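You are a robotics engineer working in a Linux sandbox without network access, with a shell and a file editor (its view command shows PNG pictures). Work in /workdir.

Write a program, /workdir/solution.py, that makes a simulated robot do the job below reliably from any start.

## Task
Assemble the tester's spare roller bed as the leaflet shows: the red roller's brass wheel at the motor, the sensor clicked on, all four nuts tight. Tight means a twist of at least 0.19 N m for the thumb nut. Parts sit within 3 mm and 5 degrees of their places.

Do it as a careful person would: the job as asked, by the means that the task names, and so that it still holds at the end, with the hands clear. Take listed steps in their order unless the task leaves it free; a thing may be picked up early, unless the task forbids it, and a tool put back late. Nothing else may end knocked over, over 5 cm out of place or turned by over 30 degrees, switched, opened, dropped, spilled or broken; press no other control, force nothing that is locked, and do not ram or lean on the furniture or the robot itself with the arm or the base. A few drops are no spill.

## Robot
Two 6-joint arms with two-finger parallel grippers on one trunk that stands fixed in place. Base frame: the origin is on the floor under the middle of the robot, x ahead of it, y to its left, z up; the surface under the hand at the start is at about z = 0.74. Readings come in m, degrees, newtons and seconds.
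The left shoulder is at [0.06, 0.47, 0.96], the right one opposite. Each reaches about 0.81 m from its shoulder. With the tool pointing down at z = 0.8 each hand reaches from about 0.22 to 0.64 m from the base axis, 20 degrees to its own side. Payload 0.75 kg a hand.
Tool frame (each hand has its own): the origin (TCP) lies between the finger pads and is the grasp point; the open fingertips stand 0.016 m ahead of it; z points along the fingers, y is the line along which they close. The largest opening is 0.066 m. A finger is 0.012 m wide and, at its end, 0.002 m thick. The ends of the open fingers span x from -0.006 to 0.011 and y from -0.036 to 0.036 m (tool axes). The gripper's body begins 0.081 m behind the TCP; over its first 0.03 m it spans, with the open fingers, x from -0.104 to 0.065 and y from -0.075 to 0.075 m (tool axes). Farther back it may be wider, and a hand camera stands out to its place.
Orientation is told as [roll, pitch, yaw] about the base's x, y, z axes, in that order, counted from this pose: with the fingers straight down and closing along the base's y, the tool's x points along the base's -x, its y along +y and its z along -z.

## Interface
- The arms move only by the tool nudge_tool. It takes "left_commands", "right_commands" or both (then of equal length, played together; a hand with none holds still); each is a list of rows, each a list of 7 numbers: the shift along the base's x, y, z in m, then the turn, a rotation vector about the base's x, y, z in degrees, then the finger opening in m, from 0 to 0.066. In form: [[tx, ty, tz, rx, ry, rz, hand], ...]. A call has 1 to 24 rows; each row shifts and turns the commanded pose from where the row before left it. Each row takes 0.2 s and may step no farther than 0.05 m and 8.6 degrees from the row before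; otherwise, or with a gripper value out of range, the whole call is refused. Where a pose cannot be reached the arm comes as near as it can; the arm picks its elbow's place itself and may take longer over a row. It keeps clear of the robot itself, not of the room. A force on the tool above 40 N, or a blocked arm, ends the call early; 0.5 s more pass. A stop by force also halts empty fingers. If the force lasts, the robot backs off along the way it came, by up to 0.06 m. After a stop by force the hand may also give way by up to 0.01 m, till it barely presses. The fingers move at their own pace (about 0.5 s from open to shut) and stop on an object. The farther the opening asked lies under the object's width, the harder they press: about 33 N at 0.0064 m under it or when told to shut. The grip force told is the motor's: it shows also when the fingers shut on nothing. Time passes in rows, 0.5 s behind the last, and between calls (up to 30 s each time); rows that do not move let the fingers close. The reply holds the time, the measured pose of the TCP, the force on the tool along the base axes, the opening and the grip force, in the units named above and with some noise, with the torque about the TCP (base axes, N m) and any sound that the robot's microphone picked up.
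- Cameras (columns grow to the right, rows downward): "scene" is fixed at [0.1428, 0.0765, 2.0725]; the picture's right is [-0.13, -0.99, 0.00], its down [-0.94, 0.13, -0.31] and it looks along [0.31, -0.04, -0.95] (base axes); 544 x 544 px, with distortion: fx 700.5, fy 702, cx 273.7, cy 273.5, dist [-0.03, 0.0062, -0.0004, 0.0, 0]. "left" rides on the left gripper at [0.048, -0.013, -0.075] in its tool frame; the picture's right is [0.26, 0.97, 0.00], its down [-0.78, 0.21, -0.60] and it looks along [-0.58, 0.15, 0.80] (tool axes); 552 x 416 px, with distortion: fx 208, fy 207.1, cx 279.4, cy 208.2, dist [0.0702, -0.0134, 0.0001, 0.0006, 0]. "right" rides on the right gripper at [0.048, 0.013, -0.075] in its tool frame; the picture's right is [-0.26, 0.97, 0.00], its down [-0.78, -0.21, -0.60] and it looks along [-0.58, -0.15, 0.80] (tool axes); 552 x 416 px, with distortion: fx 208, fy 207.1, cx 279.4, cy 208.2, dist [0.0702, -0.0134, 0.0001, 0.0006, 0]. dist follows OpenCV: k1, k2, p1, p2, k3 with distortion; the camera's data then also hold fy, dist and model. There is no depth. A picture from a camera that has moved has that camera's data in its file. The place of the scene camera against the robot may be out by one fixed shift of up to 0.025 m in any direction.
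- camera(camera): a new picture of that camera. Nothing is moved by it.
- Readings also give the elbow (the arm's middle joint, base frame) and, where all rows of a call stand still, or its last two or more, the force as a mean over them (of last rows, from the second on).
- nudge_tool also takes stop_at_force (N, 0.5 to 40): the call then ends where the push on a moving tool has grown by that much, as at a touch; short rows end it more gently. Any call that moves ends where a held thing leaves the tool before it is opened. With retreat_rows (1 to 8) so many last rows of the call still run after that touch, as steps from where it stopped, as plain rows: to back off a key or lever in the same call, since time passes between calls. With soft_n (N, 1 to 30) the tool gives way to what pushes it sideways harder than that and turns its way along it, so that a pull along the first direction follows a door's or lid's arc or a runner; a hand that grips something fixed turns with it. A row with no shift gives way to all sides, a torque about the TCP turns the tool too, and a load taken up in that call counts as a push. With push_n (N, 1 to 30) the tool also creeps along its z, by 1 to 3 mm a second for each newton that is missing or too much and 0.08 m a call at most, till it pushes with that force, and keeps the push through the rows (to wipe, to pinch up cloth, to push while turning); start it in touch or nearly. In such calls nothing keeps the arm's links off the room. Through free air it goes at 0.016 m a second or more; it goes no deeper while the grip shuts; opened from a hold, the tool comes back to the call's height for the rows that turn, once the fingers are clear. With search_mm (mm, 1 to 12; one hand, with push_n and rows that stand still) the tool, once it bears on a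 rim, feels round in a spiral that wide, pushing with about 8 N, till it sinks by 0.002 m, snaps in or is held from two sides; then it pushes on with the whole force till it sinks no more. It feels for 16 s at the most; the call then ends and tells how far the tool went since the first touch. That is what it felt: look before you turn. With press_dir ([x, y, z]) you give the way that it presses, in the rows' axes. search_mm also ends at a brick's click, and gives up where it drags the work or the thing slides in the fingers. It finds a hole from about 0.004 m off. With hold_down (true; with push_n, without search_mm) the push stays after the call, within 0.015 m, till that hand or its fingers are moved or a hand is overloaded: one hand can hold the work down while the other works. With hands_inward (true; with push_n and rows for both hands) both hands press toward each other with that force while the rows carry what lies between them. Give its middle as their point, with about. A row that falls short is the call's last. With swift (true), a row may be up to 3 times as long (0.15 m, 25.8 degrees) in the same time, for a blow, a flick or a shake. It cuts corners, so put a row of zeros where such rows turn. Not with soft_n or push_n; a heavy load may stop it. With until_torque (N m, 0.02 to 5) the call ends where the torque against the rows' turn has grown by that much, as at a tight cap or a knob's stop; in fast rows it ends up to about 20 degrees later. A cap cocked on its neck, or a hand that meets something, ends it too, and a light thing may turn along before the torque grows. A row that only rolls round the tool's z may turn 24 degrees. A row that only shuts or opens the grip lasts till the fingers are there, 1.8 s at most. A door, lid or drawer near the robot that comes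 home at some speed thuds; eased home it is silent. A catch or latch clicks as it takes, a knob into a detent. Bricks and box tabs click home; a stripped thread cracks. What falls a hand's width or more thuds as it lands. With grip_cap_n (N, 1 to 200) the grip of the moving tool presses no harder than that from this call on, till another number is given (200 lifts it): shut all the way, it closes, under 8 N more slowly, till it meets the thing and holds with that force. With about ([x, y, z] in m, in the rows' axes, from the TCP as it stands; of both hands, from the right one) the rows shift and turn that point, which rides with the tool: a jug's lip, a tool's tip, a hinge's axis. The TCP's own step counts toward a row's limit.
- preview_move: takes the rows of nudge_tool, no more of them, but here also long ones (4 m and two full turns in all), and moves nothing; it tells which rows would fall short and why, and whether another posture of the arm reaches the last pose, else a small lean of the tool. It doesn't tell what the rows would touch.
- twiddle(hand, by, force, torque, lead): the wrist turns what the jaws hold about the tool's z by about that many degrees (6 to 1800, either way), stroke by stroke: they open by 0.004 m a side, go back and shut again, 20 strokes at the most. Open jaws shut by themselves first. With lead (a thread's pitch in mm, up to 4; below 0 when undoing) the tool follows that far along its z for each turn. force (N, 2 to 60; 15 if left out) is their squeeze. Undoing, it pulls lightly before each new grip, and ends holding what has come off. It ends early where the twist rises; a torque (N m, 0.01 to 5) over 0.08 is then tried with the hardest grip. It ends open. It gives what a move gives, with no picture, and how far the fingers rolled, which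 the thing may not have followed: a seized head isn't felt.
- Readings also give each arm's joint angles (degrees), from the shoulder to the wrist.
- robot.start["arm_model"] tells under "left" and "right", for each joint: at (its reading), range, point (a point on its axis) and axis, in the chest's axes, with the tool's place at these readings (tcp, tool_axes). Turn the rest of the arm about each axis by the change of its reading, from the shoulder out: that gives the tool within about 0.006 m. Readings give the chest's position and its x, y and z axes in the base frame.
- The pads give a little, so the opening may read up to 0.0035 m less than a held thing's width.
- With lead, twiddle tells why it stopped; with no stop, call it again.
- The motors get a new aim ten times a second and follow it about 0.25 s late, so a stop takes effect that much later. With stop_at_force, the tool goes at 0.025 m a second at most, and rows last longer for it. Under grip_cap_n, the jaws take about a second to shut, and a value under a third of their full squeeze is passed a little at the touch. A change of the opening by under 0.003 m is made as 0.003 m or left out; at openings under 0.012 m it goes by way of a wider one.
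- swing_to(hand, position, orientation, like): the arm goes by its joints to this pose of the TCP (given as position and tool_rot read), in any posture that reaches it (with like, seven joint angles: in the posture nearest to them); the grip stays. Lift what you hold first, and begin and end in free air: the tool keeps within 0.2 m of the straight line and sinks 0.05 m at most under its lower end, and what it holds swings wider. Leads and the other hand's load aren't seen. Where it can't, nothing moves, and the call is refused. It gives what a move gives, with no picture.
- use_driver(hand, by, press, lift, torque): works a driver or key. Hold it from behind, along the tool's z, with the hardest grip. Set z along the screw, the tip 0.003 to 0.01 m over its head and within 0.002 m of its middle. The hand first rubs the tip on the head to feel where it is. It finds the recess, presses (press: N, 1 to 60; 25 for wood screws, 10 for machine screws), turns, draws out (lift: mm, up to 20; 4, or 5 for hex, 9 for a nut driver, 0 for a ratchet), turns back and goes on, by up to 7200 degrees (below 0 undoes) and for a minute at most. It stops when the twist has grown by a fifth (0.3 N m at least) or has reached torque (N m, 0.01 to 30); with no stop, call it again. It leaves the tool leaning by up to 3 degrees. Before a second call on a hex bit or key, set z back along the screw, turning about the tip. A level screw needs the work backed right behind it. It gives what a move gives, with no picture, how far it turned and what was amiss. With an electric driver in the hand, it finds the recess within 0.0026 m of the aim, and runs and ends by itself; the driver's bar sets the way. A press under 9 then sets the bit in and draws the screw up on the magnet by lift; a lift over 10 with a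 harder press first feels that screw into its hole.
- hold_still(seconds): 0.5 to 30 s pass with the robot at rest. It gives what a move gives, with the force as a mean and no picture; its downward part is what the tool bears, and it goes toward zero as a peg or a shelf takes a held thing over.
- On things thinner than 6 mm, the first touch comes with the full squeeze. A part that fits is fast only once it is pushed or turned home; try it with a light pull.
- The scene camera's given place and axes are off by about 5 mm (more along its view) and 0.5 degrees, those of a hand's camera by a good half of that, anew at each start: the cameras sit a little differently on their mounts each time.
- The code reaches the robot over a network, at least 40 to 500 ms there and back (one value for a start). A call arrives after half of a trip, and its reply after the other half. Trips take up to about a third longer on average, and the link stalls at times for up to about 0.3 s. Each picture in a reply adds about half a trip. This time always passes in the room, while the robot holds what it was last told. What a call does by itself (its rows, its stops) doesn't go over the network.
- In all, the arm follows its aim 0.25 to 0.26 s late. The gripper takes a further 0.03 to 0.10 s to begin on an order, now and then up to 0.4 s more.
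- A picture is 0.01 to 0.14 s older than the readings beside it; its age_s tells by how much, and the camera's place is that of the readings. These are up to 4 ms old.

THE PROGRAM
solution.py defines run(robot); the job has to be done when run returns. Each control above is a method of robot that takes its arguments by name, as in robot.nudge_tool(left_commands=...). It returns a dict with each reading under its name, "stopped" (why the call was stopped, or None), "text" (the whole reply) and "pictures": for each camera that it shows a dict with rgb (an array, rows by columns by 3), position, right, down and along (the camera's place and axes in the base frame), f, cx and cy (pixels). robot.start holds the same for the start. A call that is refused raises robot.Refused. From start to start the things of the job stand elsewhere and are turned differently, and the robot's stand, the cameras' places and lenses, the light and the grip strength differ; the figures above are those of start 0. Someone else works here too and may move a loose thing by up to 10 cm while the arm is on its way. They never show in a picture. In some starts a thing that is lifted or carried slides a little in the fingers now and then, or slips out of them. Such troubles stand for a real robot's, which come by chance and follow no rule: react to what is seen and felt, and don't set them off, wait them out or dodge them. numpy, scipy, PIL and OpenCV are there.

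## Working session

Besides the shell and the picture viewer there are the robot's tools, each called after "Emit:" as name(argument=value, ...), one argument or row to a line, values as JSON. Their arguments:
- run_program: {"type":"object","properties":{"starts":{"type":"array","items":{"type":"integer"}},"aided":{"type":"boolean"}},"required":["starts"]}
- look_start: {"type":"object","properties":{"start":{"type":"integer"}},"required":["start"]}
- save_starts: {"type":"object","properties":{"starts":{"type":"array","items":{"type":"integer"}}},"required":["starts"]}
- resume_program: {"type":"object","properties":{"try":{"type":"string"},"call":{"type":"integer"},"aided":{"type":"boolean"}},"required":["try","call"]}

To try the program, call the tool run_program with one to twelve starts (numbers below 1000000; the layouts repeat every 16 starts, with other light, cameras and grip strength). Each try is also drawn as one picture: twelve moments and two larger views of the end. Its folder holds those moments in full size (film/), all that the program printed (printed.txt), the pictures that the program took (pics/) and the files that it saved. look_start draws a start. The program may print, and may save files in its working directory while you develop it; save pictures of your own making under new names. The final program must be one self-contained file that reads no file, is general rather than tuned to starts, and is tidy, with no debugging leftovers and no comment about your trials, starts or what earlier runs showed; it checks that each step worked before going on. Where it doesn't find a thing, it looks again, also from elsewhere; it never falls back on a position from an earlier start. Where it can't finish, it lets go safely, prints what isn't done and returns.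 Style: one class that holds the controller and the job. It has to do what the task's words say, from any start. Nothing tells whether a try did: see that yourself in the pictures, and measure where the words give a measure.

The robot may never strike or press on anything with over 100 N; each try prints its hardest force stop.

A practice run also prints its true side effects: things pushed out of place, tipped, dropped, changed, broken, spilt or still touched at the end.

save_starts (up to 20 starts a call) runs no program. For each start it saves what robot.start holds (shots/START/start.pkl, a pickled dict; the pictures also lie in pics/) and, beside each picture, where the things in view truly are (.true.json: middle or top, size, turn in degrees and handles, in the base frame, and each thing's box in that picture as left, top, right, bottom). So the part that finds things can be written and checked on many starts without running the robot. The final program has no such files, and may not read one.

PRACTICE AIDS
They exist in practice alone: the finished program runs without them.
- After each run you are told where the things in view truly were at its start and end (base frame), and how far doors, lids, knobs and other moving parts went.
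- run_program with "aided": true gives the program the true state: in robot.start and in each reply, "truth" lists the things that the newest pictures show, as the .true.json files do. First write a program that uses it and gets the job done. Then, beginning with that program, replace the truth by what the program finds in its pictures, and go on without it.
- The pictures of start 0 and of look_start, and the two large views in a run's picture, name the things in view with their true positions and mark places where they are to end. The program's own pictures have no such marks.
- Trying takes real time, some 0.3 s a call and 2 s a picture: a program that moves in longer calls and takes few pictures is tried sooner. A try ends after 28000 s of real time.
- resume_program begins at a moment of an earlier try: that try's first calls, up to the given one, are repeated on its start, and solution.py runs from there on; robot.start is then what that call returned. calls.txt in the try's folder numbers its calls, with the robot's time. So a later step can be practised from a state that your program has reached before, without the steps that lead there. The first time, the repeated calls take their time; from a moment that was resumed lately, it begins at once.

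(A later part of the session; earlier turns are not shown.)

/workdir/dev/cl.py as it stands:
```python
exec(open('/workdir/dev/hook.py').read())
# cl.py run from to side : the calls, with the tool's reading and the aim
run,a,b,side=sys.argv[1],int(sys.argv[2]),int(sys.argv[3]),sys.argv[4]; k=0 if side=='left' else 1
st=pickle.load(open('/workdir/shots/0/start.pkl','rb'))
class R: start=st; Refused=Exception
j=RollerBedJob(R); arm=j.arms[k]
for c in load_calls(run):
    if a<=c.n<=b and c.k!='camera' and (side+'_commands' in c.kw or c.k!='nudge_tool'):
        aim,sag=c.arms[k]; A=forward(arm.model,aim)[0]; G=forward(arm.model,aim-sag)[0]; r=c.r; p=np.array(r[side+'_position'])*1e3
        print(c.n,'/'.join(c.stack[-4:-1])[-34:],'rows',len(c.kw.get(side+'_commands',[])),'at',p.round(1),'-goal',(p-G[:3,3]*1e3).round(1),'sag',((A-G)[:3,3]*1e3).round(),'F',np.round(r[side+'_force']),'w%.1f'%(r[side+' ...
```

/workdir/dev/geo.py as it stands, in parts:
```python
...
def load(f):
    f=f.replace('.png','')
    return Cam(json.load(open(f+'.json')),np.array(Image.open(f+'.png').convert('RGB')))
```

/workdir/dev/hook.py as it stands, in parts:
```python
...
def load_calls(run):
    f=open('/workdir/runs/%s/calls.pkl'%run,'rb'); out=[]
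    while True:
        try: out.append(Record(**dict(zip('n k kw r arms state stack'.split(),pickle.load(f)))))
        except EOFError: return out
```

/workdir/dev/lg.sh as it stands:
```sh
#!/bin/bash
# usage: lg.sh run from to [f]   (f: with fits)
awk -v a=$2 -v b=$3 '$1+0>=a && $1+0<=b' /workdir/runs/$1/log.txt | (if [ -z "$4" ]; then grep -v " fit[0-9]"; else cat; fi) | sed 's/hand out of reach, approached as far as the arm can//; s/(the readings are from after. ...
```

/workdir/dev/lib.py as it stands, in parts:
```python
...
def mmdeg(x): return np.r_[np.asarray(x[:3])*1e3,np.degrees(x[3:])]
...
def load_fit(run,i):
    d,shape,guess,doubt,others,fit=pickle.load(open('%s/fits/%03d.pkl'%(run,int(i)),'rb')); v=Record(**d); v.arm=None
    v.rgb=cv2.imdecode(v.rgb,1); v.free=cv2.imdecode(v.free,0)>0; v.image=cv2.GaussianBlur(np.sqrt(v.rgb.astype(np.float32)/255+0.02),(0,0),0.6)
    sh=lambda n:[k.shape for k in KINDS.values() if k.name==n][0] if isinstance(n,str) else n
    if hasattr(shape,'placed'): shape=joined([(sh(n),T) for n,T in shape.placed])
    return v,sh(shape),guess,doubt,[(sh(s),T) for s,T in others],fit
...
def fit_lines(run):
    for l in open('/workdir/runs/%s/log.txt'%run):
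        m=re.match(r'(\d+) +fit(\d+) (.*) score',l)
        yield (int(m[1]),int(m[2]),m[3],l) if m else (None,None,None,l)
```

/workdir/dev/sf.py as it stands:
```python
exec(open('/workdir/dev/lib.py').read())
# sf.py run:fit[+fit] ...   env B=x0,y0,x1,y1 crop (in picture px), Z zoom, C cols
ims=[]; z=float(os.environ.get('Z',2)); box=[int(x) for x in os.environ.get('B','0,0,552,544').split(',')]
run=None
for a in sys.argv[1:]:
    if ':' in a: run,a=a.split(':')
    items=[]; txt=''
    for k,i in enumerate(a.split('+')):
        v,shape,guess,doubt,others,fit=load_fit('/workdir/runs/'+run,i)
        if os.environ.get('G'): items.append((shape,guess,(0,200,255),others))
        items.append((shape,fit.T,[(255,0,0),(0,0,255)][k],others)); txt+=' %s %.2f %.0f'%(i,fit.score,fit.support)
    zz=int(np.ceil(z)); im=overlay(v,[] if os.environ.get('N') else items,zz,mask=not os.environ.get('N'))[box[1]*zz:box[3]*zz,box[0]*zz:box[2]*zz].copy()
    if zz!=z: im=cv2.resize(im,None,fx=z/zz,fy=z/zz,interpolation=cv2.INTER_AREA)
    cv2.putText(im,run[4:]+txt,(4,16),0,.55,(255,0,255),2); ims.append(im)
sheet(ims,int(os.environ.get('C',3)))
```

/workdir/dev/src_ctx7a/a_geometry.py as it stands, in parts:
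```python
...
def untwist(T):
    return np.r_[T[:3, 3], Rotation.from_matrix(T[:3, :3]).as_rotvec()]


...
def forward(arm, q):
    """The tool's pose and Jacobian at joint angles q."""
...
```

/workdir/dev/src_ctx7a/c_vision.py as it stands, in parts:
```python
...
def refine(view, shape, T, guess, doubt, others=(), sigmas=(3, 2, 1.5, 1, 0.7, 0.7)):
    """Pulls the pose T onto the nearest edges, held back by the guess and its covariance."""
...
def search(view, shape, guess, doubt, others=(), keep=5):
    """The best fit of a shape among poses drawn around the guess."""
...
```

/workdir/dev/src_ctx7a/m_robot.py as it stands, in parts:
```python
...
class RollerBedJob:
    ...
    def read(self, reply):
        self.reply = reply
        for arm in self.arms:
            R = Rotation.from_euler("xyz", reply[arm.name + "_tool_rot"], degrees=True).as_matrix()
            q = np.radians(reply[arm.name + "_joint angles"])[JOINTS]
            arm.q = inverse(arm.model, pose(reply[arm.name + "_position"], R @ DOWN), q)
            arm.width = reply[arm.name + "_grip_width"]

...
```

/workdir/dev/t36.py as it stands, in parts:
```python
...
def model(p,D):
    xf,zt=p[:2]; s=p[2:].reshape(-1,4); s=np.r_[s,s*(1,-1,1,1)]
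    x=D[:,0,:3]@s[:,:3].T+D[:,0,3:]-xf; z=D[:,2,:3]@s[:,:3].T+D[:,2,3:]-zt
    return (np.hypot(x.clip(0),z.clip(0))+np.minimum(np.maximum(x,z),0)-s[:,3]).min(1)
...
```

```bash
cd /workdir; cat > dev/st.py <<'EOF'
exec(open('/workdir/dev/lib.py').read())
from collections import defaultdict
# st.py 037 : score statistics and lowering by lean
L=defaultdict(list)
for d in sorted(sum((glob.glob('/workdir/runs/%s_start*'%r) for r in sys.argv[1:]),[])):
    S=defaultdict(list); cur=None; first=False; screw=False
    for l in open(d+'/log.txt'):
        if 'fit_part ====' in l: cur=' '.join(l.split('==== ')[1].split('[')[0].split()); first=True; screw=False
        if 'screw_down ====' in l: screw=True
        m=re.match(r'(\d+) +fit(\d+) (.*) score (\S+) sup (\d+)',l)
        if m: S[m[3][:5]+('S' if screw and 'nut' in m[3] else '')].append(float(m[4]))
        m=re.search(r'lower -> (\w+) .*lean (\d+)',l)
        if m and first: L[cur].append((int(m[2]),m[1]=='True')); first=False
    print(os.path.basename(d),' '.join('%s %.2f/%.2f'%(k,min(v),np.median(v)) for k,v in S.items()))
for k,v in L.items():
    v=np.array(v); print(k,' '.join('lean%d-%d: %d/%d'%(a,b,v[(v[:,0]>=a)&(v[:,0]<b),1].sum(),((v[:,0]>=a)&(v[:,0]<b)).sum()) for a,b in((0,5),(5,12),(12,20),(20,50))))
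EOF
python3 dev/st.py 034 037; for a in "16 592 601" "18 524 533" "24 505 514"; do set -- $a; dev/lg.sh 037_start$1 $2 $3 f | cut -c1-140; echo; done
```

```text
034_start0 finge 0.89/0.90 frame 0.48/0.64 senso 0.66/0.72 red r 0.69/0.82 idle  0.57/0.80 clamp 0.02/0.76 thumb 0.37/0.72 thumbS 0.65/0.73
034_start1 finge 0.92/0.93 frame 0.48/0.65 senso 0.74/0.79 red r 0.69/0.77 idle  0.51/0.80 clamp 0.67/0.80 thumb 0.48/0.75 thumbS 0.73/0.80
034_start10 finge 0.87/0.90 frame 0.56/0.69 senso 0.68/0.80 red r 0.66/0.81 idle  0.64/0.84 clamp 0.51/0.69
034_start12 finge 0.90/0.91 frame 0.47/0.62 senso 0.69/0.76 red r 0.76/0.83 idle  0.68/0.81 clamp 0.54/0.73 thumb 0.66/0.76 thumbS 0.29/0.77
034_start13 finge 0.78/0.84 frame 0.52/0.64 senso 0.75/0.85 red r 0.67/0.77 idle  0.59/0.75 clamp 0.55/0.84
034_start14 finge 0.91/0.93 frame 0.31/0.64 senso 0.72/0.79 red r 0.67/0.81 idle  0.66/0.83 clamp 0.53/0.80 thumb 0.60/0.78 thumbS 0.70/0.73
034_start15 finge 0.88/0.92 frame 0.49/0.68 senso 0.69/0.80 red r 0.62/0.78 idle  0.60/0.80 clamp 0.25/0.68
034_start3 finge 0.91/0.92 frame 0.56/0.71 senso 0.76/0.82 red r 0.77/0.83 idle  0.62/0.81 clamp 0.40/0.73
034_start4 finge 0.92/0.93 frame 0.39/0.69 senso 0.75/0.84 red r 0.66/0.79 idle  0.66/0.82 clamp 0.60/0.79 thumb 0.61/0.78 thumbS 0.73/0.82
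034_start5 finge 0.90/0.92 frame 0.31/0.69 senso 0.58/0.83 red r 0.70/0.84 idle  0.62/0.83 clamp 0.60/0.77 thumb 0.22/0.78 thumbS 0.15/0.84
034_start7 finge 0.85/0.89 frame 0.46/0.60 senso 0.70/0.80 red r 0.62/0.75 idle  0.57/0.71 clamp 0.64/0.71 thumb 0.01/0.75 thumbS 0.44/0.74
034_start9 finge 0.87/0.87 frame 0.56/0.73
037_start16 finge 0.79/0.83 frame 0.49/0.58 senso 0.64/0.70 red r 0.65/0.78 idle  0.58/0.77 clamp 0.29/0.66 thumb 0.48/0.67 thumbS 0.32/0.75
037_start18 finge 0.89/0.91 frame 0.51/0.68 senso 0.73/0.79 red r 0.67/0.81 idle  0.61/0.82 clamp 0.45/0.74 thumb 0.63/0.80 thumbS 0.34/0.84
037_start19 finge 0.85/0.89 frame 0.48/0.65 senso 0.75/0.81 red r 0.62/0.72 idle  0.53/0.74 clamp 0.38/0.76 thumb 0.43/0.84 thumbS 0.73/0.81
037_start21 finge 0.88/0.91 frame 0.26/0.63 senso 0.74/0.80 red r 0.65/0.78 idle  0.56/0.79 clamp 0.41/0.77 thumb 0.01/0.78 thumbS 0.76/0.82
037_start22 finge 0.78/0.80 frame 0.52/0.61 senso 0.63/0.78 red r 0.65/0.80 idle  0.49/0.79 clamp 0.45/0.72 thumb 0.39/0.72 thumbS 0.73/0.80
037_start24 finge 0.92/0.93 frame 0.50/0.63 senso 0.76/0.79 red r 0.67/0.81 idle  0.64/0.83 clamp 0.44/0.75 thumb 0.56/0.72 thumbS 0.30/0.79
037_start25 finge 0.89/0.91 frame 0.55/0.68 senso 0.73/0.78 red r 0.68/0.83 idle  0.62/0.81 clamp 0.37/0.72 thumb 0.14/0.78 thumbS 0.77/0.84
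037_start26 finge 0.88/0.91 frame 0.32/0.67 senso 0.65/0.77 red r 0.68/0.81 idle  0.67/0.81 clamp 0.36/0.57
037_start28 finge 0.87/0.88 frame 0.47/0.57 senso 0.64/0.77 red r 0.62/0.74 idle  0.60/0.77 clamp 0.36/0.66 thumb 0.49/0.59 thumbS 0.22/0.73
037_start29 finge 0.75/0.84 frame 0.42/0.62 senso 0.76/0.81 red r 0.58/0.69 idle  0.51/0.73 clamp 0.28/0.69 thumb 0.40/0.70 thumbS 0.68/0.74
037_start30 finge 0.89/0.90 frame 0.33/0.66 senso 0.65/0.70 red r 0.56/0.74 idle  0.66/0.81 clamp 0.34/0.69 thumb 0.58/0.73 thumbS 0.29/0.68
037_start31 finge 0.85/0.86 frame 0.49/0.65 senso 0.58/0.80 red r 0.62/0.78 idle  0.62/0.80 clamp 0.34/0.60 thumb 0.19/0.69 thumbS 0.61/0.70
sensor lean0-5: 22/22 lean5-12: 1/1 lean12-20: 0/0 lean20-50: 0/2
red roller lean0-5: 14/15 lean5-12: 5/6 lean12-20: 2/2 lean20-50: 0/0
idle roller lean0-5: 32/34 lean5-12: 24/26 lean12-20: 5/7 lean20-50: 1/2
clamp bar lean0-5: 16/20 lean5-12: 12/17 lean12-20: 4/7 lean20-50: 0/0
thumb nut lean0-5: 41/41 lean5-12: 6/6 lean12-20: 6/7 lean20-50: 11/11
593 fit154 thumb nut score 0.66 sup 56 [-0.43 -3.21 0.02 0.14 0.01 0. ]
597 run_nut -> right False 1199 0.0241 0.05
600 fit155 thumb nut score 0.32 sup 27 [ 0.08 -2.17 -0.25 -0.01 -0.03 0. ]
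600 SETBACK in take_nut : the nut doesn't show on its stud
600 recover t1280

524 lower -> True [-0.67 -0.09 0.35 0.1 -0.06 -0.4 ] lean 1 roll -0 yaw 46 [0.2, 1.1, 5.9]
526 holds_fast -> True
529 screw_down ==== t1022
532 fit143 thumb nut score 0.34 sup 29 [ 2.24 0.84 -0.31 -0. 0.01 -0. ]
532 SETBACK in take_nut : the nut doesn't show on its stud
532 recover t1030

506 holds_fast -> True
509 screw_down ==== t1163
513 fit138 thumb nut score 0.30 sup 25 [ 2.64 0.18 -0.05 -0.02 -0.03 0. ]
513 SETBACK in take_nut : the nut doesn't show on its stud
513 recover t1173
```

```bash
cd /workdir; G=1 Z=2 C=3 B=130,60,430,330 python3 dev/sf.py 037_start16:154 155 037_start18:143 037_start24:138 037_start18:145 037_start24:140; dev/lg.sh 037_start16 600 612 f | cut -c1-140;  dev/lg.sh 037_start18 532 545 f | cut -c1-140; python3 dev/cl.py 037_start16 592 600 right; python3 dev/cl.py 037_start18 526 532 right
```

```text
600 fit155 thumb nut score 0.32 sup 27 [ 0.08 -2.17 -0.25 -0.01 -0.03 0. ]
600 SETBACK in take_nut : the nut doesn't show on its stud
600 recover t1280
606 fit156 frame score 0.79 sup 1340 [ 1.71 0.28 -0.39 0.1 -0.28 0.44]
606 find_frame -> [ 0.33 0.02 -1.56]
607 spot_parts -> scene
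607 screw_down ==== t1296
611 fit157 thumb nut score 0.71 sup 60 [-0.25 -2.48 0.1 0.1 -0.05 0. ]
532 fit143 thumb nut score 0.34 sup 29 [ 2.24 0.84 -0.31 -0. 0.01 -0. ]
532 SETBACK in take_nut : the nut doesn't show on its stud
532 recover t1030
538 fit144 frame score 0.73 sup 1471 [ 0.17 0.13 2.12 -0.26 -0.12 0.42]
538 find_frame -> [0.33 0.02 4.73]
539 spot_parts -> scene
539 screw_down ==== t1044
543 fit145 thumb nut score 0.83 sup 71 [ 2.17 1.45 0.33 0.11 0.05 -0. ]
592 persist/screw_down/roll rows 15 at [386.2 -74.  816. ] -goal [-1.5  0.1 -0.7] sag [ 2.  3. 10.] F [-3. -3.  0.] w37.0 q [  51   42   74   -2   65 -150]
594 take_nut/settle/move rows 4 at [387.9 -74.4 816.4] -goal [-0.   0.6  1.1] sag [ 2.  3. 10.] F [ 3.  4. -0.] w37.0 q [  51   42   74   -2   65 -153]
595 persist/screw_down/take_nut rows 3 at [387.  -73.7 816.1] -goal [-0.9  1.2  0.5] sag [ 2.  3. 10.] F [-2. -4.  0.] w24.3 q [  51   42   74   -2   65 -153]
596 screw_down/take_nut/press rows 1 at [387.  -73.7 816.1] -goal [0.1 0.4 0.2] sag [ 2.  3. 10.] F [-3. -4.  0.] w24.3 q [  51   42   74   -2   65 -153]
597 screw_down/run_nut/roll rows 16 at [385.6 -73.  815.2] -goal [-1.5  1.1 -0.7] sag [ 2.  3. 10.] F [-2. -1. -1.] w24.1 q [ 51  42  74  -2  64 146]
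598 assemble/persist/screw_down rows 3 at [385.3 -73.7 815.6] -goal [-1.8  0.4 -0.3] sag [ 2.  3. 10.] F [-3. -4. -1.] w37.0 q [ 51  42  74  -2  64 147]
599 persist/screw_down/roll rows 15 at [385.4 -74.1 815.7] -goal [-1.5 -0.  -0.2] sag [ 2.  3. 10.] F [-4. -6. -0.] w37.0 q [  51   42   74   -2   65 -150]
526 start_nut/holds_fast/move rows 6 at [384.2 -72.3 821.3] -goal [-0.1 -0.3 -5.8] sag [ 4.  3. 12.] F [ 5.  8. -9.] w24.0 q [50 40 77  2 62 27]
527 fit_part/let_go/press rows 1 at [384.3 -72.2 821.2] -goal [ 0.1  0.  -0.1] sag [ 4.  3. 12.] F [ 7.  8. -1.] w24.0 q [50 40 77  2 62 27]
528 <lambda>/fit_part/let_go rows 3 at [383.9 -72.6 820.7] -goal [-0.3 -0.4 -0.6] sag [ 4.  3. 12.] F [ 6.  7. -1.] w32.0 q [50 40 77  2 62 27]
529 fit_part/let_go/move rows 6 at [382.8 -73.7 849.6] -goal [-0.7 -1.2 -1.1] sag [ 3.  3. 12.] F [-1. -2. -1.] w32.0 q [50 37 76  2 66 27]
530 screw_down/travel/move rows 24 at [385.1 -74.3 859.3] -goal [-1.4 -1.6  7.9] sag [ 4.  3. 13.] F [-6. -7. -0.] w37.0 q [  50   36   74    2   68 -124]
531 screw_down/travel/move rows 7 at [385.5 -74.2 851.5] -goal [-1.  -1.5  0.1] sag [ 4.  3. 13.] F [-1.  0. -0.] w37.0 q [  50   37   75    2   66 -152]
```

View /workdir/pics/a.png

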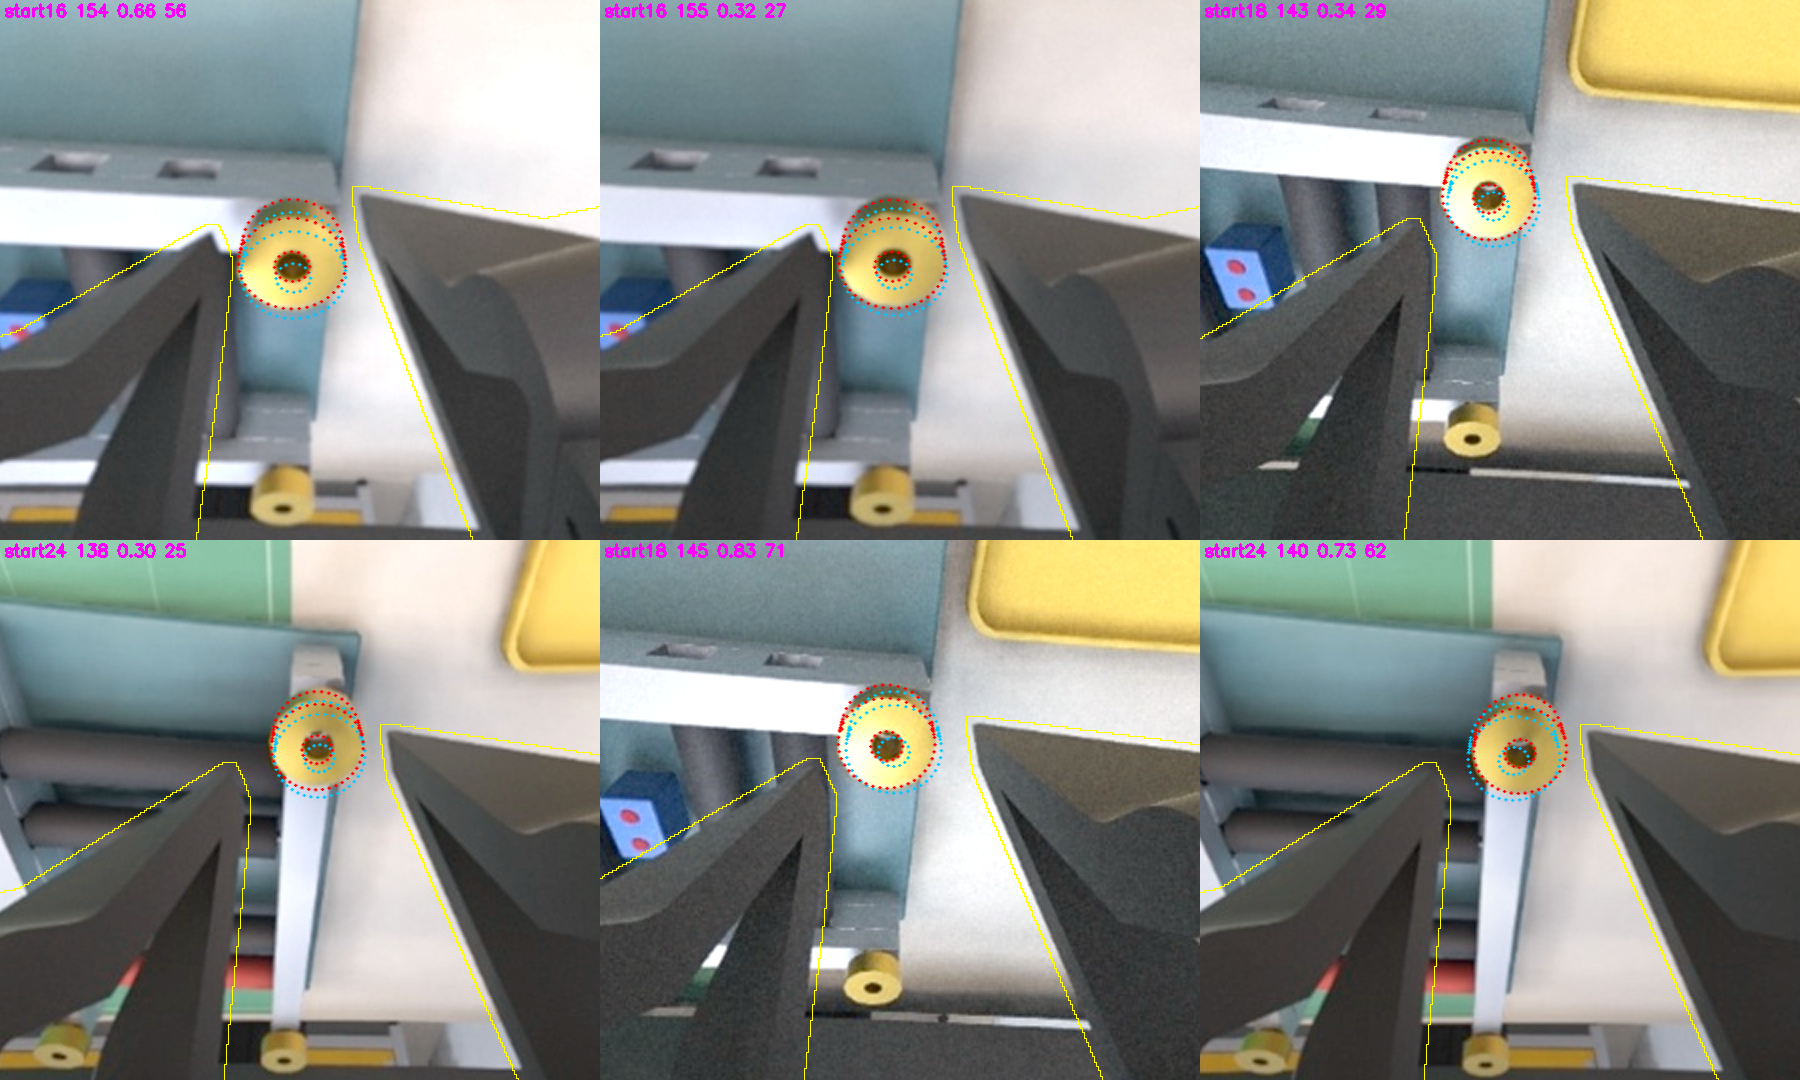

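```bash
cd /workdir; cat > dev/t52.py <<'EOF'
exec(open('/workdir/dev/lib.py').read())
from multiprocessing import Pool
cv2.setNumThreads(1)
def one(run):
    out=[]
    for n,i,name,l in fit_lines(run):
        if n is None or name=='fingers': continue
        sc=float(l.split('score ')[1].split()[0])
        if sc>0.62 and i%5: continue
        v,shape,guess,doubt,others,fit=load_fit('/workdir/runs/'+run,i)
        f0=refine(v,shape,fit.T,guess,doubt,others,sigmas=(0.7,))
        f=refine(v,shape,fit.T,guess,doubt,others,sigmas=(1.5,1,1,0.7,0.7))
        out.append((run,i,name,sc,f0.score,f.score,np.abs(mmdeg(untwist(inv(fit.T)@f.T))[:3]).max()))
    return out
with Pool(6) as p: R=sum(p.map(one,[os.path.basename(d) for d in sorted(glob.glob('/workdir/runs/037_start*'))]),[])
print(len(R))
for r in R:
    if abs(r[5]-r[3])>0.08: print(*r[:3],np.array(r[3:]))
for k in set(r[2] for r in R):
    a=np.array([r[3:] for r in R if r[2]==k]); print(k,len(a),a.mean(0),np.percentile(a[:,3],[50,90,99]))
EOF
nproc; python3 dev/t52.py
```

```text
2
747
037_start16 152 thumb nut [0.54 0.6  0.63 0.38]
037_start16 155 thumb nut [0.32 0.44 0.67 0.91]
037_start18 143 thumb nut [0.34 0.45 0.81 1.07]
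037_start19 95 thumb nut [0.43 0.73 0.89 0.51]
037_start21 51 idle roller [0.56 0.59 0.68 0.42]
037_start22 138 thumb nut [0.56 0.67 0.78 0.25]
037_start22 141 thumb nut [0.61 0.73 0.81 0.23]
037_start22 157 thumb nut [0.39 0.47 0.83 0.7 ]
037_start24 16 frame [0.54 0.68 0.75 0.14]
037_start24 96 thumb nut [0.56 0.7  0.73 0.45]
037_start24 118 thumb nut [0.58 0.75 0.85 0.95]
037_start24 138 thumb nut [0.3  0.37 0.7  1.  ]
037_start26 14 frame [0.32 0.33 0.62 1.23]
037_start26 30 frame [0.47 0.46 0.64 0.86]
037_start29 96 thumb nut [0.4  0.42 0.89 1.75]
037_start29 98 thumb nut [0.57 0.79 0.86 0.46]
037_start30 150 thumb nut [0.76 0.67 0.68 0.06]
idle roller 72 [0.74 0.73 0.73 0.06] [0.03 0.12 0.3 ]
frame 318 [0.58 0.57 0.57 0.06] [0.03 0.12 0.62]
clamp bar 113 [0.57 0.56 0.56 0.35] [0.08 1.15 3.02]
thumb nut 198 [0.65 0.64 0.65 0.16] [0.07 0.44 1.01]
red roller 28 [0.74 0.73 0.73 0.13] [0.07 0.33 0.59]
sensor 18 [0.75 0.73 0.73 0.31] [0.24 0.52 1.12]
```

```bash
cd /workdir; cat > dev/t53.py <<'EOF'
exec(open('/workdir/dev/hook.py').read())
st=pickle.load(open('/workdir/shots/0/start.pkl','rb'))
class R: start=st; Refused=Exception
j=RollerBedJob(R)
print(j.right.model.points, j.right.model.home[:3,3])
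p=j.right.model.points; print(np.linalg.norm(p[2]-p[1]),np.linalg.norm(p[4]-p[2]),np.linalg.norm(j.right.model.home[:3,3]-p[4]))
Z=[]
for d in sorted(glob.glob('/workdir/runs/037_start*')):
    run=os.path.basename(d); C=load_calls(run); print(run,[l.split('->')[1].strip() for l in open(d+'/log.txt') if 'best_spot' in l or 'bring_frame_near ->' in l])
    for a,c in zip(C,C[1:]):
        if c.stack[-3:-1]==['bring_frame_near','pull_frame'] and c.stack[-1]=='send' and len(c.kw.get('left_commands',[]))>2:
            s=''
            for k,side in enumerate(('left','right')):
                aim,sag=c.arms[k]; G=forward(j.arms[k].model,aim-sag)[0]
                s+=' | %s moved %s aim-at %s F %s'%(side,((np.array(c.r[side+'_position'])-a.r[side+'_position'])*1e3).round(),((G[:3,3]-c.r[side+'_position'])*1e3).round(),np.round(c.r[side+'_force']))
            print('  ',c.n,s)
        if c.k=='nudge_tool' and c.stack[-3:]==['pick','move','send'] and a.k=='camera' and 'sight_part' not in c.stack:
            side='left' if 'left_commands' in c.kw else 'right'; k=side=='right'; aim,sag=c.arms[k]; G=forward(j.arms[k].model,aim-sag)[0]
            if c.r[side+'_position'][2]<0.782: Z.append((c.r[side+'_position'][2]-G[2,3])*1e3)
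print(np.sort(Z).round(1))
EOF
python3 dev/t53.py
```

```text
[[ 0.06 -0.47  0.91]
 [ 0.06 -0.47  0.96]
 [ 0.19 -0.39  1.23]
 [ 0.36 -0.29  1.2 ]
 [ 0.44 -0.24  1.18]
 [ 0.44 -0.24  1.08]] [ 0.44 -0.24  0.98]
0.3058773283523969 0.29995429651865296 0.19972728907187431
037_start16 ['[ 0.52  0.03 -1.56] [ 0.33  0.03 -1.57] 317.1', '[ 0.32  0.02 -1.56] [ 0.33  0.   -1.57] 5.7', '[ 0.32  0.02 -1.56] unhandy 9.2']
   35  | left moved [-190.   -7.   -3.] aim-at [-34. -14.   2.] F [19.  0.  0.] | right moved [-191.   -9.   -0.] aim-at [-39.  12.   1.] F [19.  4.  1.]
037_start18 ['[ 0.41  0.05 -1.8 ] [ 0.33  0.02 -1.57] 81.6', '[0.33 0.01 4.73] [0.33 0.02 4.71] -2.1', '[0.33 0.01 4.73] unhandy 6.0']
   38  | left moved [-109.  -46.   -0.] aim-at [-38. -15.   0.] F [ 18.  -3. -10.] | right moved [-62. -51.   2.] aim-at [-33.   7.  -2.] F [14.  6. -5.]
037_start19 ['[ 0.48 -0.   -1.37] [ 0.33  0.   -1.57] 168.1', '[ 0.33 -0.   -1.58] [ 0.33  0.   -1.57] -0.1', '[ 0.33 -0.   -1.58] unhandy 3.5']
   35  | left moved [-128.   15.   -1.] aim-at [-36. -12.   1.] F [17. -4.  1.] | right moved [-170.   11.    2.] aim-at [-35.  12.   2.] F [18.  6. -5.]
037_start21 ['[0.42 0.04 3.1 ] [ 0.36 -0.    3.14] 149.5', '[ 0.39  0.02 -3.04] [ 0.36 -0.   -3.14] 56.6', '[0.37 0.   3.28] [ 0.36 -0.    3.14] 19.7', '[0.36 0.   3.28] unhandy 27.8']
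   36  | left moved [-40. -40.  -1.] aim-at [-57. -30.   1.] F [ 2. -5.  0.] | right moved [-68. -51.  -2.] aim-at [-7.  0.  2.] F [-3. -5.  3.]
   58  | left moved [-18. -16.   1.] aim-at [-39. -19.  -1.] F [ 7. 11. -0.] | right moved [-15. -20.   5.] aim-at [-34.   2.  -5.] F [18. 10. -5.]
   78  | left moved [-4. -6.  1.] aim-at [-28. -14.  -1.] F [ 3. 15.  2.] | right moved [-6. -6.  1.] aim-at [-17.  -2.  -0.] F [15. 13. -2.]
037_start22 ['[ 0.53  0.05 -1.42] [ 0.33  0.03 -1.57] 386.7', '[ 0.33  0.02 -1.55] [ 0.33  0.03 -1.57] -1.8', '[ 0.33  0.02 -1.55] unhandy 8.8']
   35  | left moved [-189.  -14.    1.] aim-at [-37. -11.   1.] F [20. -4. -5.] | right moved [-213.  -17.   -1.] aim-at [-40.  11.   1.] F [17.  2. -1.]
037_start24 ['[ 0.55 -0.03  0.05] [ 0.36 -0.   -0.  ] 448.1', '[ 0.37 -0.01 -0.06] [ 0.36 -0.    0.  ] 19.0', '[ 0.36 -0.01 -0.06] [ 0.36 -0.   -0.  ] 7.1', '[ 0.36 -0.01 -0.06] unhandy 20.4']
   38  | left moved [-162.   34.    1.] aim-at [-52. -14.  -3.] F [22. -6. -2.] | right moved [-177.   30.   -1.] aim-at [-48.  17.  -0.] F [20.  0. -0.]
   59  | left moved [-13.   4.   0.] aim-at [-41. -13.  -0.] F [18. -5. -2.] | right moved [-11.   5.   0.] aim-at [-37.  13.  -0.] F [12. -1.  0.]
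   81  | left moved [-2.  1. -1.] aim-at [-25.  -4.   0.] F [16. -9. -1.] | right moved [-1.  2.  1.] aim-at [-36.  18.  -1.] F [  8. -14.   3.]
037_start25 ['[ 0.56 -0.1  -1.69] [ 0.33 -0.08 -1.57] 388.0', '[ 0.34 -0.08 -1.6 ] [ 0.33 -0.08 -1.57] 0.9', '[ 0.34 -0.08 -1.6 ] unhandy 12.9']
   36  | left moved [-236.   20.    3.] aim-at [-45. -12.  -1.] F [15. -1.  0.] | right moved [-216.   19.   -1.] aim-at [-29.  11.   0.] F [18.  4. -8.]
037_start26 ['[ 0.58 -0.07  0.3 ] [ 0.35 -0.02  0.  ] 542.2', '[ 0.36 -0.04 -0.07] [ 0.35 -0.02  0.  ] 23.9', '[ 0.36 -0.04 -0.07] [ 0.35 -0.02 -0.  ] 24.3', '[ 0.35 -0.02 -0.1 ] [ 0.35 -0.02  0.  ] 14.8', '[ 0.35 -0.02 -0.1 ] [ 0.35 -0.02 -0.  ] 14.3', '[ 0.35 -0.02 -0.1 ] unhandy 33.3']
   40  | left moved [-197.   79.    4.] aim-at [-59. -15.  -5.] F [21. -4. -1.] | right moved [-245.   60.   -2.] aim-at [-46.  18.   3.] F [19.  2. -7.]
   77  | left moved [-10.  21.   1.] aim-at [-26.  -1.  -2.] F [ 17. -14.  -1.] | right moved [-14.  20.  -1.] aim-at [-26.  15.   1.] F [  1. -17.   3.]
   99  | left moved [-5.  4. -1.] aim-at [-31.  -5.   0.] F [ 19. -11.  -0.] | right moved [-3.  4.  0.] aim-at [-26.  13.  -0.] F [  3. -14.   2.]
   122  | left moved [-1.  2. -1.] aim-at [-17.   1.   0.] F [ 13. -13.  -1.] | right moved [0. 1. 0.] aim-at [-25.  14.  -1.] F [  3. -15.   1.]
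037_start28 ['[0.54 0.02 0.18] [ 0.36 -0.    0.  ] 458.1', '[ 0.36 -0.01 -0.  ] [ 0.37  0.   -0.  ] 0.1', '[ 0.36 -0.01 -0.  ] unhandy 14.8']
   38  | left moved [-160.  -11.   -1.] aim-at [-47. -14.   1.] F [21. -5.  0.] | right moved [-186.  -13.    3.] aim-at [-38.   8.  -1.] F [ 20.  13. -11.]
037_start29 ['[ 0.47  0.   -1.64] [ 0.33  0.   -1.57] 148.6', '[0.33 0.   4.71] [0.33 0.   4.71] -0.1', '[0.33 0.   4.71] unhandy 3.5']
   35  | left moved [-143.   -1.   -0.] aim-at [-39. -13.   0.] F [19. -6. -4.] | right moved [-131.   -2.   -0.] aim-at [-38.  11.   1.] F [19.  7. -6.]
037_start30 ['[ 0.46 -0.06 -0.12] [ 0.36 -0.01 -0.  ] 154.7', '[ 0.38 -0.02 -0.15] [ 0.36 -0.01  0.  ] 41.3', '[ 0.36 -0.01 -0.12] [ 0.36 -0.01  0.  ] 18.2', '[ 0.36 -0.01 -0.11] unhandy 29.4']
   39  | left moved [-88.  52.   8.] aim-at [-52. -13. -10.] F [-2.  6.  2.] | right moved [-82.  37.  -2.] aim-at [-49.  22.   2.] F [-1.  1.  1.]
   64  | left moved [-21.  12.  -0.] aim-at [-43.  -9.  -2.] F [ 21. -10.   0.] | right moved [-18.   9.   0.] aim-at [-29.  14.  -0.] F [ 7. -6. -1.]
   85  | left moved [-4.  2. -1.] aim-at [-30.  -5.   0.] F [18. -9.  0.] | right moved [-3.  2.  0.] aim-at [-29.  13.  -0.] F [  4. -15.   3.]
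037_start31 ['[ 0.49 -0.05  1.5 ] [0.33 0.   1.57] 161.2', '[0.33 0.01 1.62] [0.33 0.   1.57] 2.2', '[0.33 0.01 1.62] unhandy 5.8']
   34  | left moved [-164.   50.   -1.] aim-at [-29.  -7.  -2.] F [11.  3.  2.] | right moved [-147.   44.   -3.] aim-at [-49.  18.   2.] F [15. -9.  3.]
[-4.2 -3.5 -2.8 -2.8 -2.5 -2.2 -2.1 -2.1 -2.  -2.  -1.9 -1.9 -1.9 -1.7 -1.6 -1.6 -1.6 -1.5 -1.5 -1.5 -1.4 -1.3 -1.3 -1.3 -1.3 -1.2 -1.2 -1.2 -1.2 -1.1 -1.1 -1.1 -1.  -1.  -1.  -1.  -0.9 -0.9 -0.9
 -0.9 -0.9 -0.8 -0.8 -0.8 -0.8 -0.8 -0.7 -0.7 -0.7 -0.7 -0.7 -0.7 -0.6 -0.6 -0.6 -0.6 -0.6 -0.5 -0.4 -0.4 -0.4 -0.4 -0.4 -0.3 -0.3 -0.3 -0.3 -0.3 -0.3 -0.2 -0.2 -0.2 -0.2 -0.2 -0.2 -0.2 -0.2 -0.2
 -0.2 -0.2 -0.1 -0.1 -0.1 -0.  -0.   0.   0.   0.1  0.1  0.1  0.2  0.2  0.2  0.2  0.2  0.2  0.2  0.2  0.2  0.2  0.3  0.3  0.4  0.4  0.4  0.4  0.4  0.4  0.4  0.4  0.4  0.5  0.5  0.7  0.7  0.9  0.9
  0.9  0.9  1.   1.   1.   1.   1.1  1.2  1.2  1.2  1.4  1.5  1.6  1.7  1.8  1.8  2.1  2.2  3.3  3.5  3.8  7.   7.1]
```

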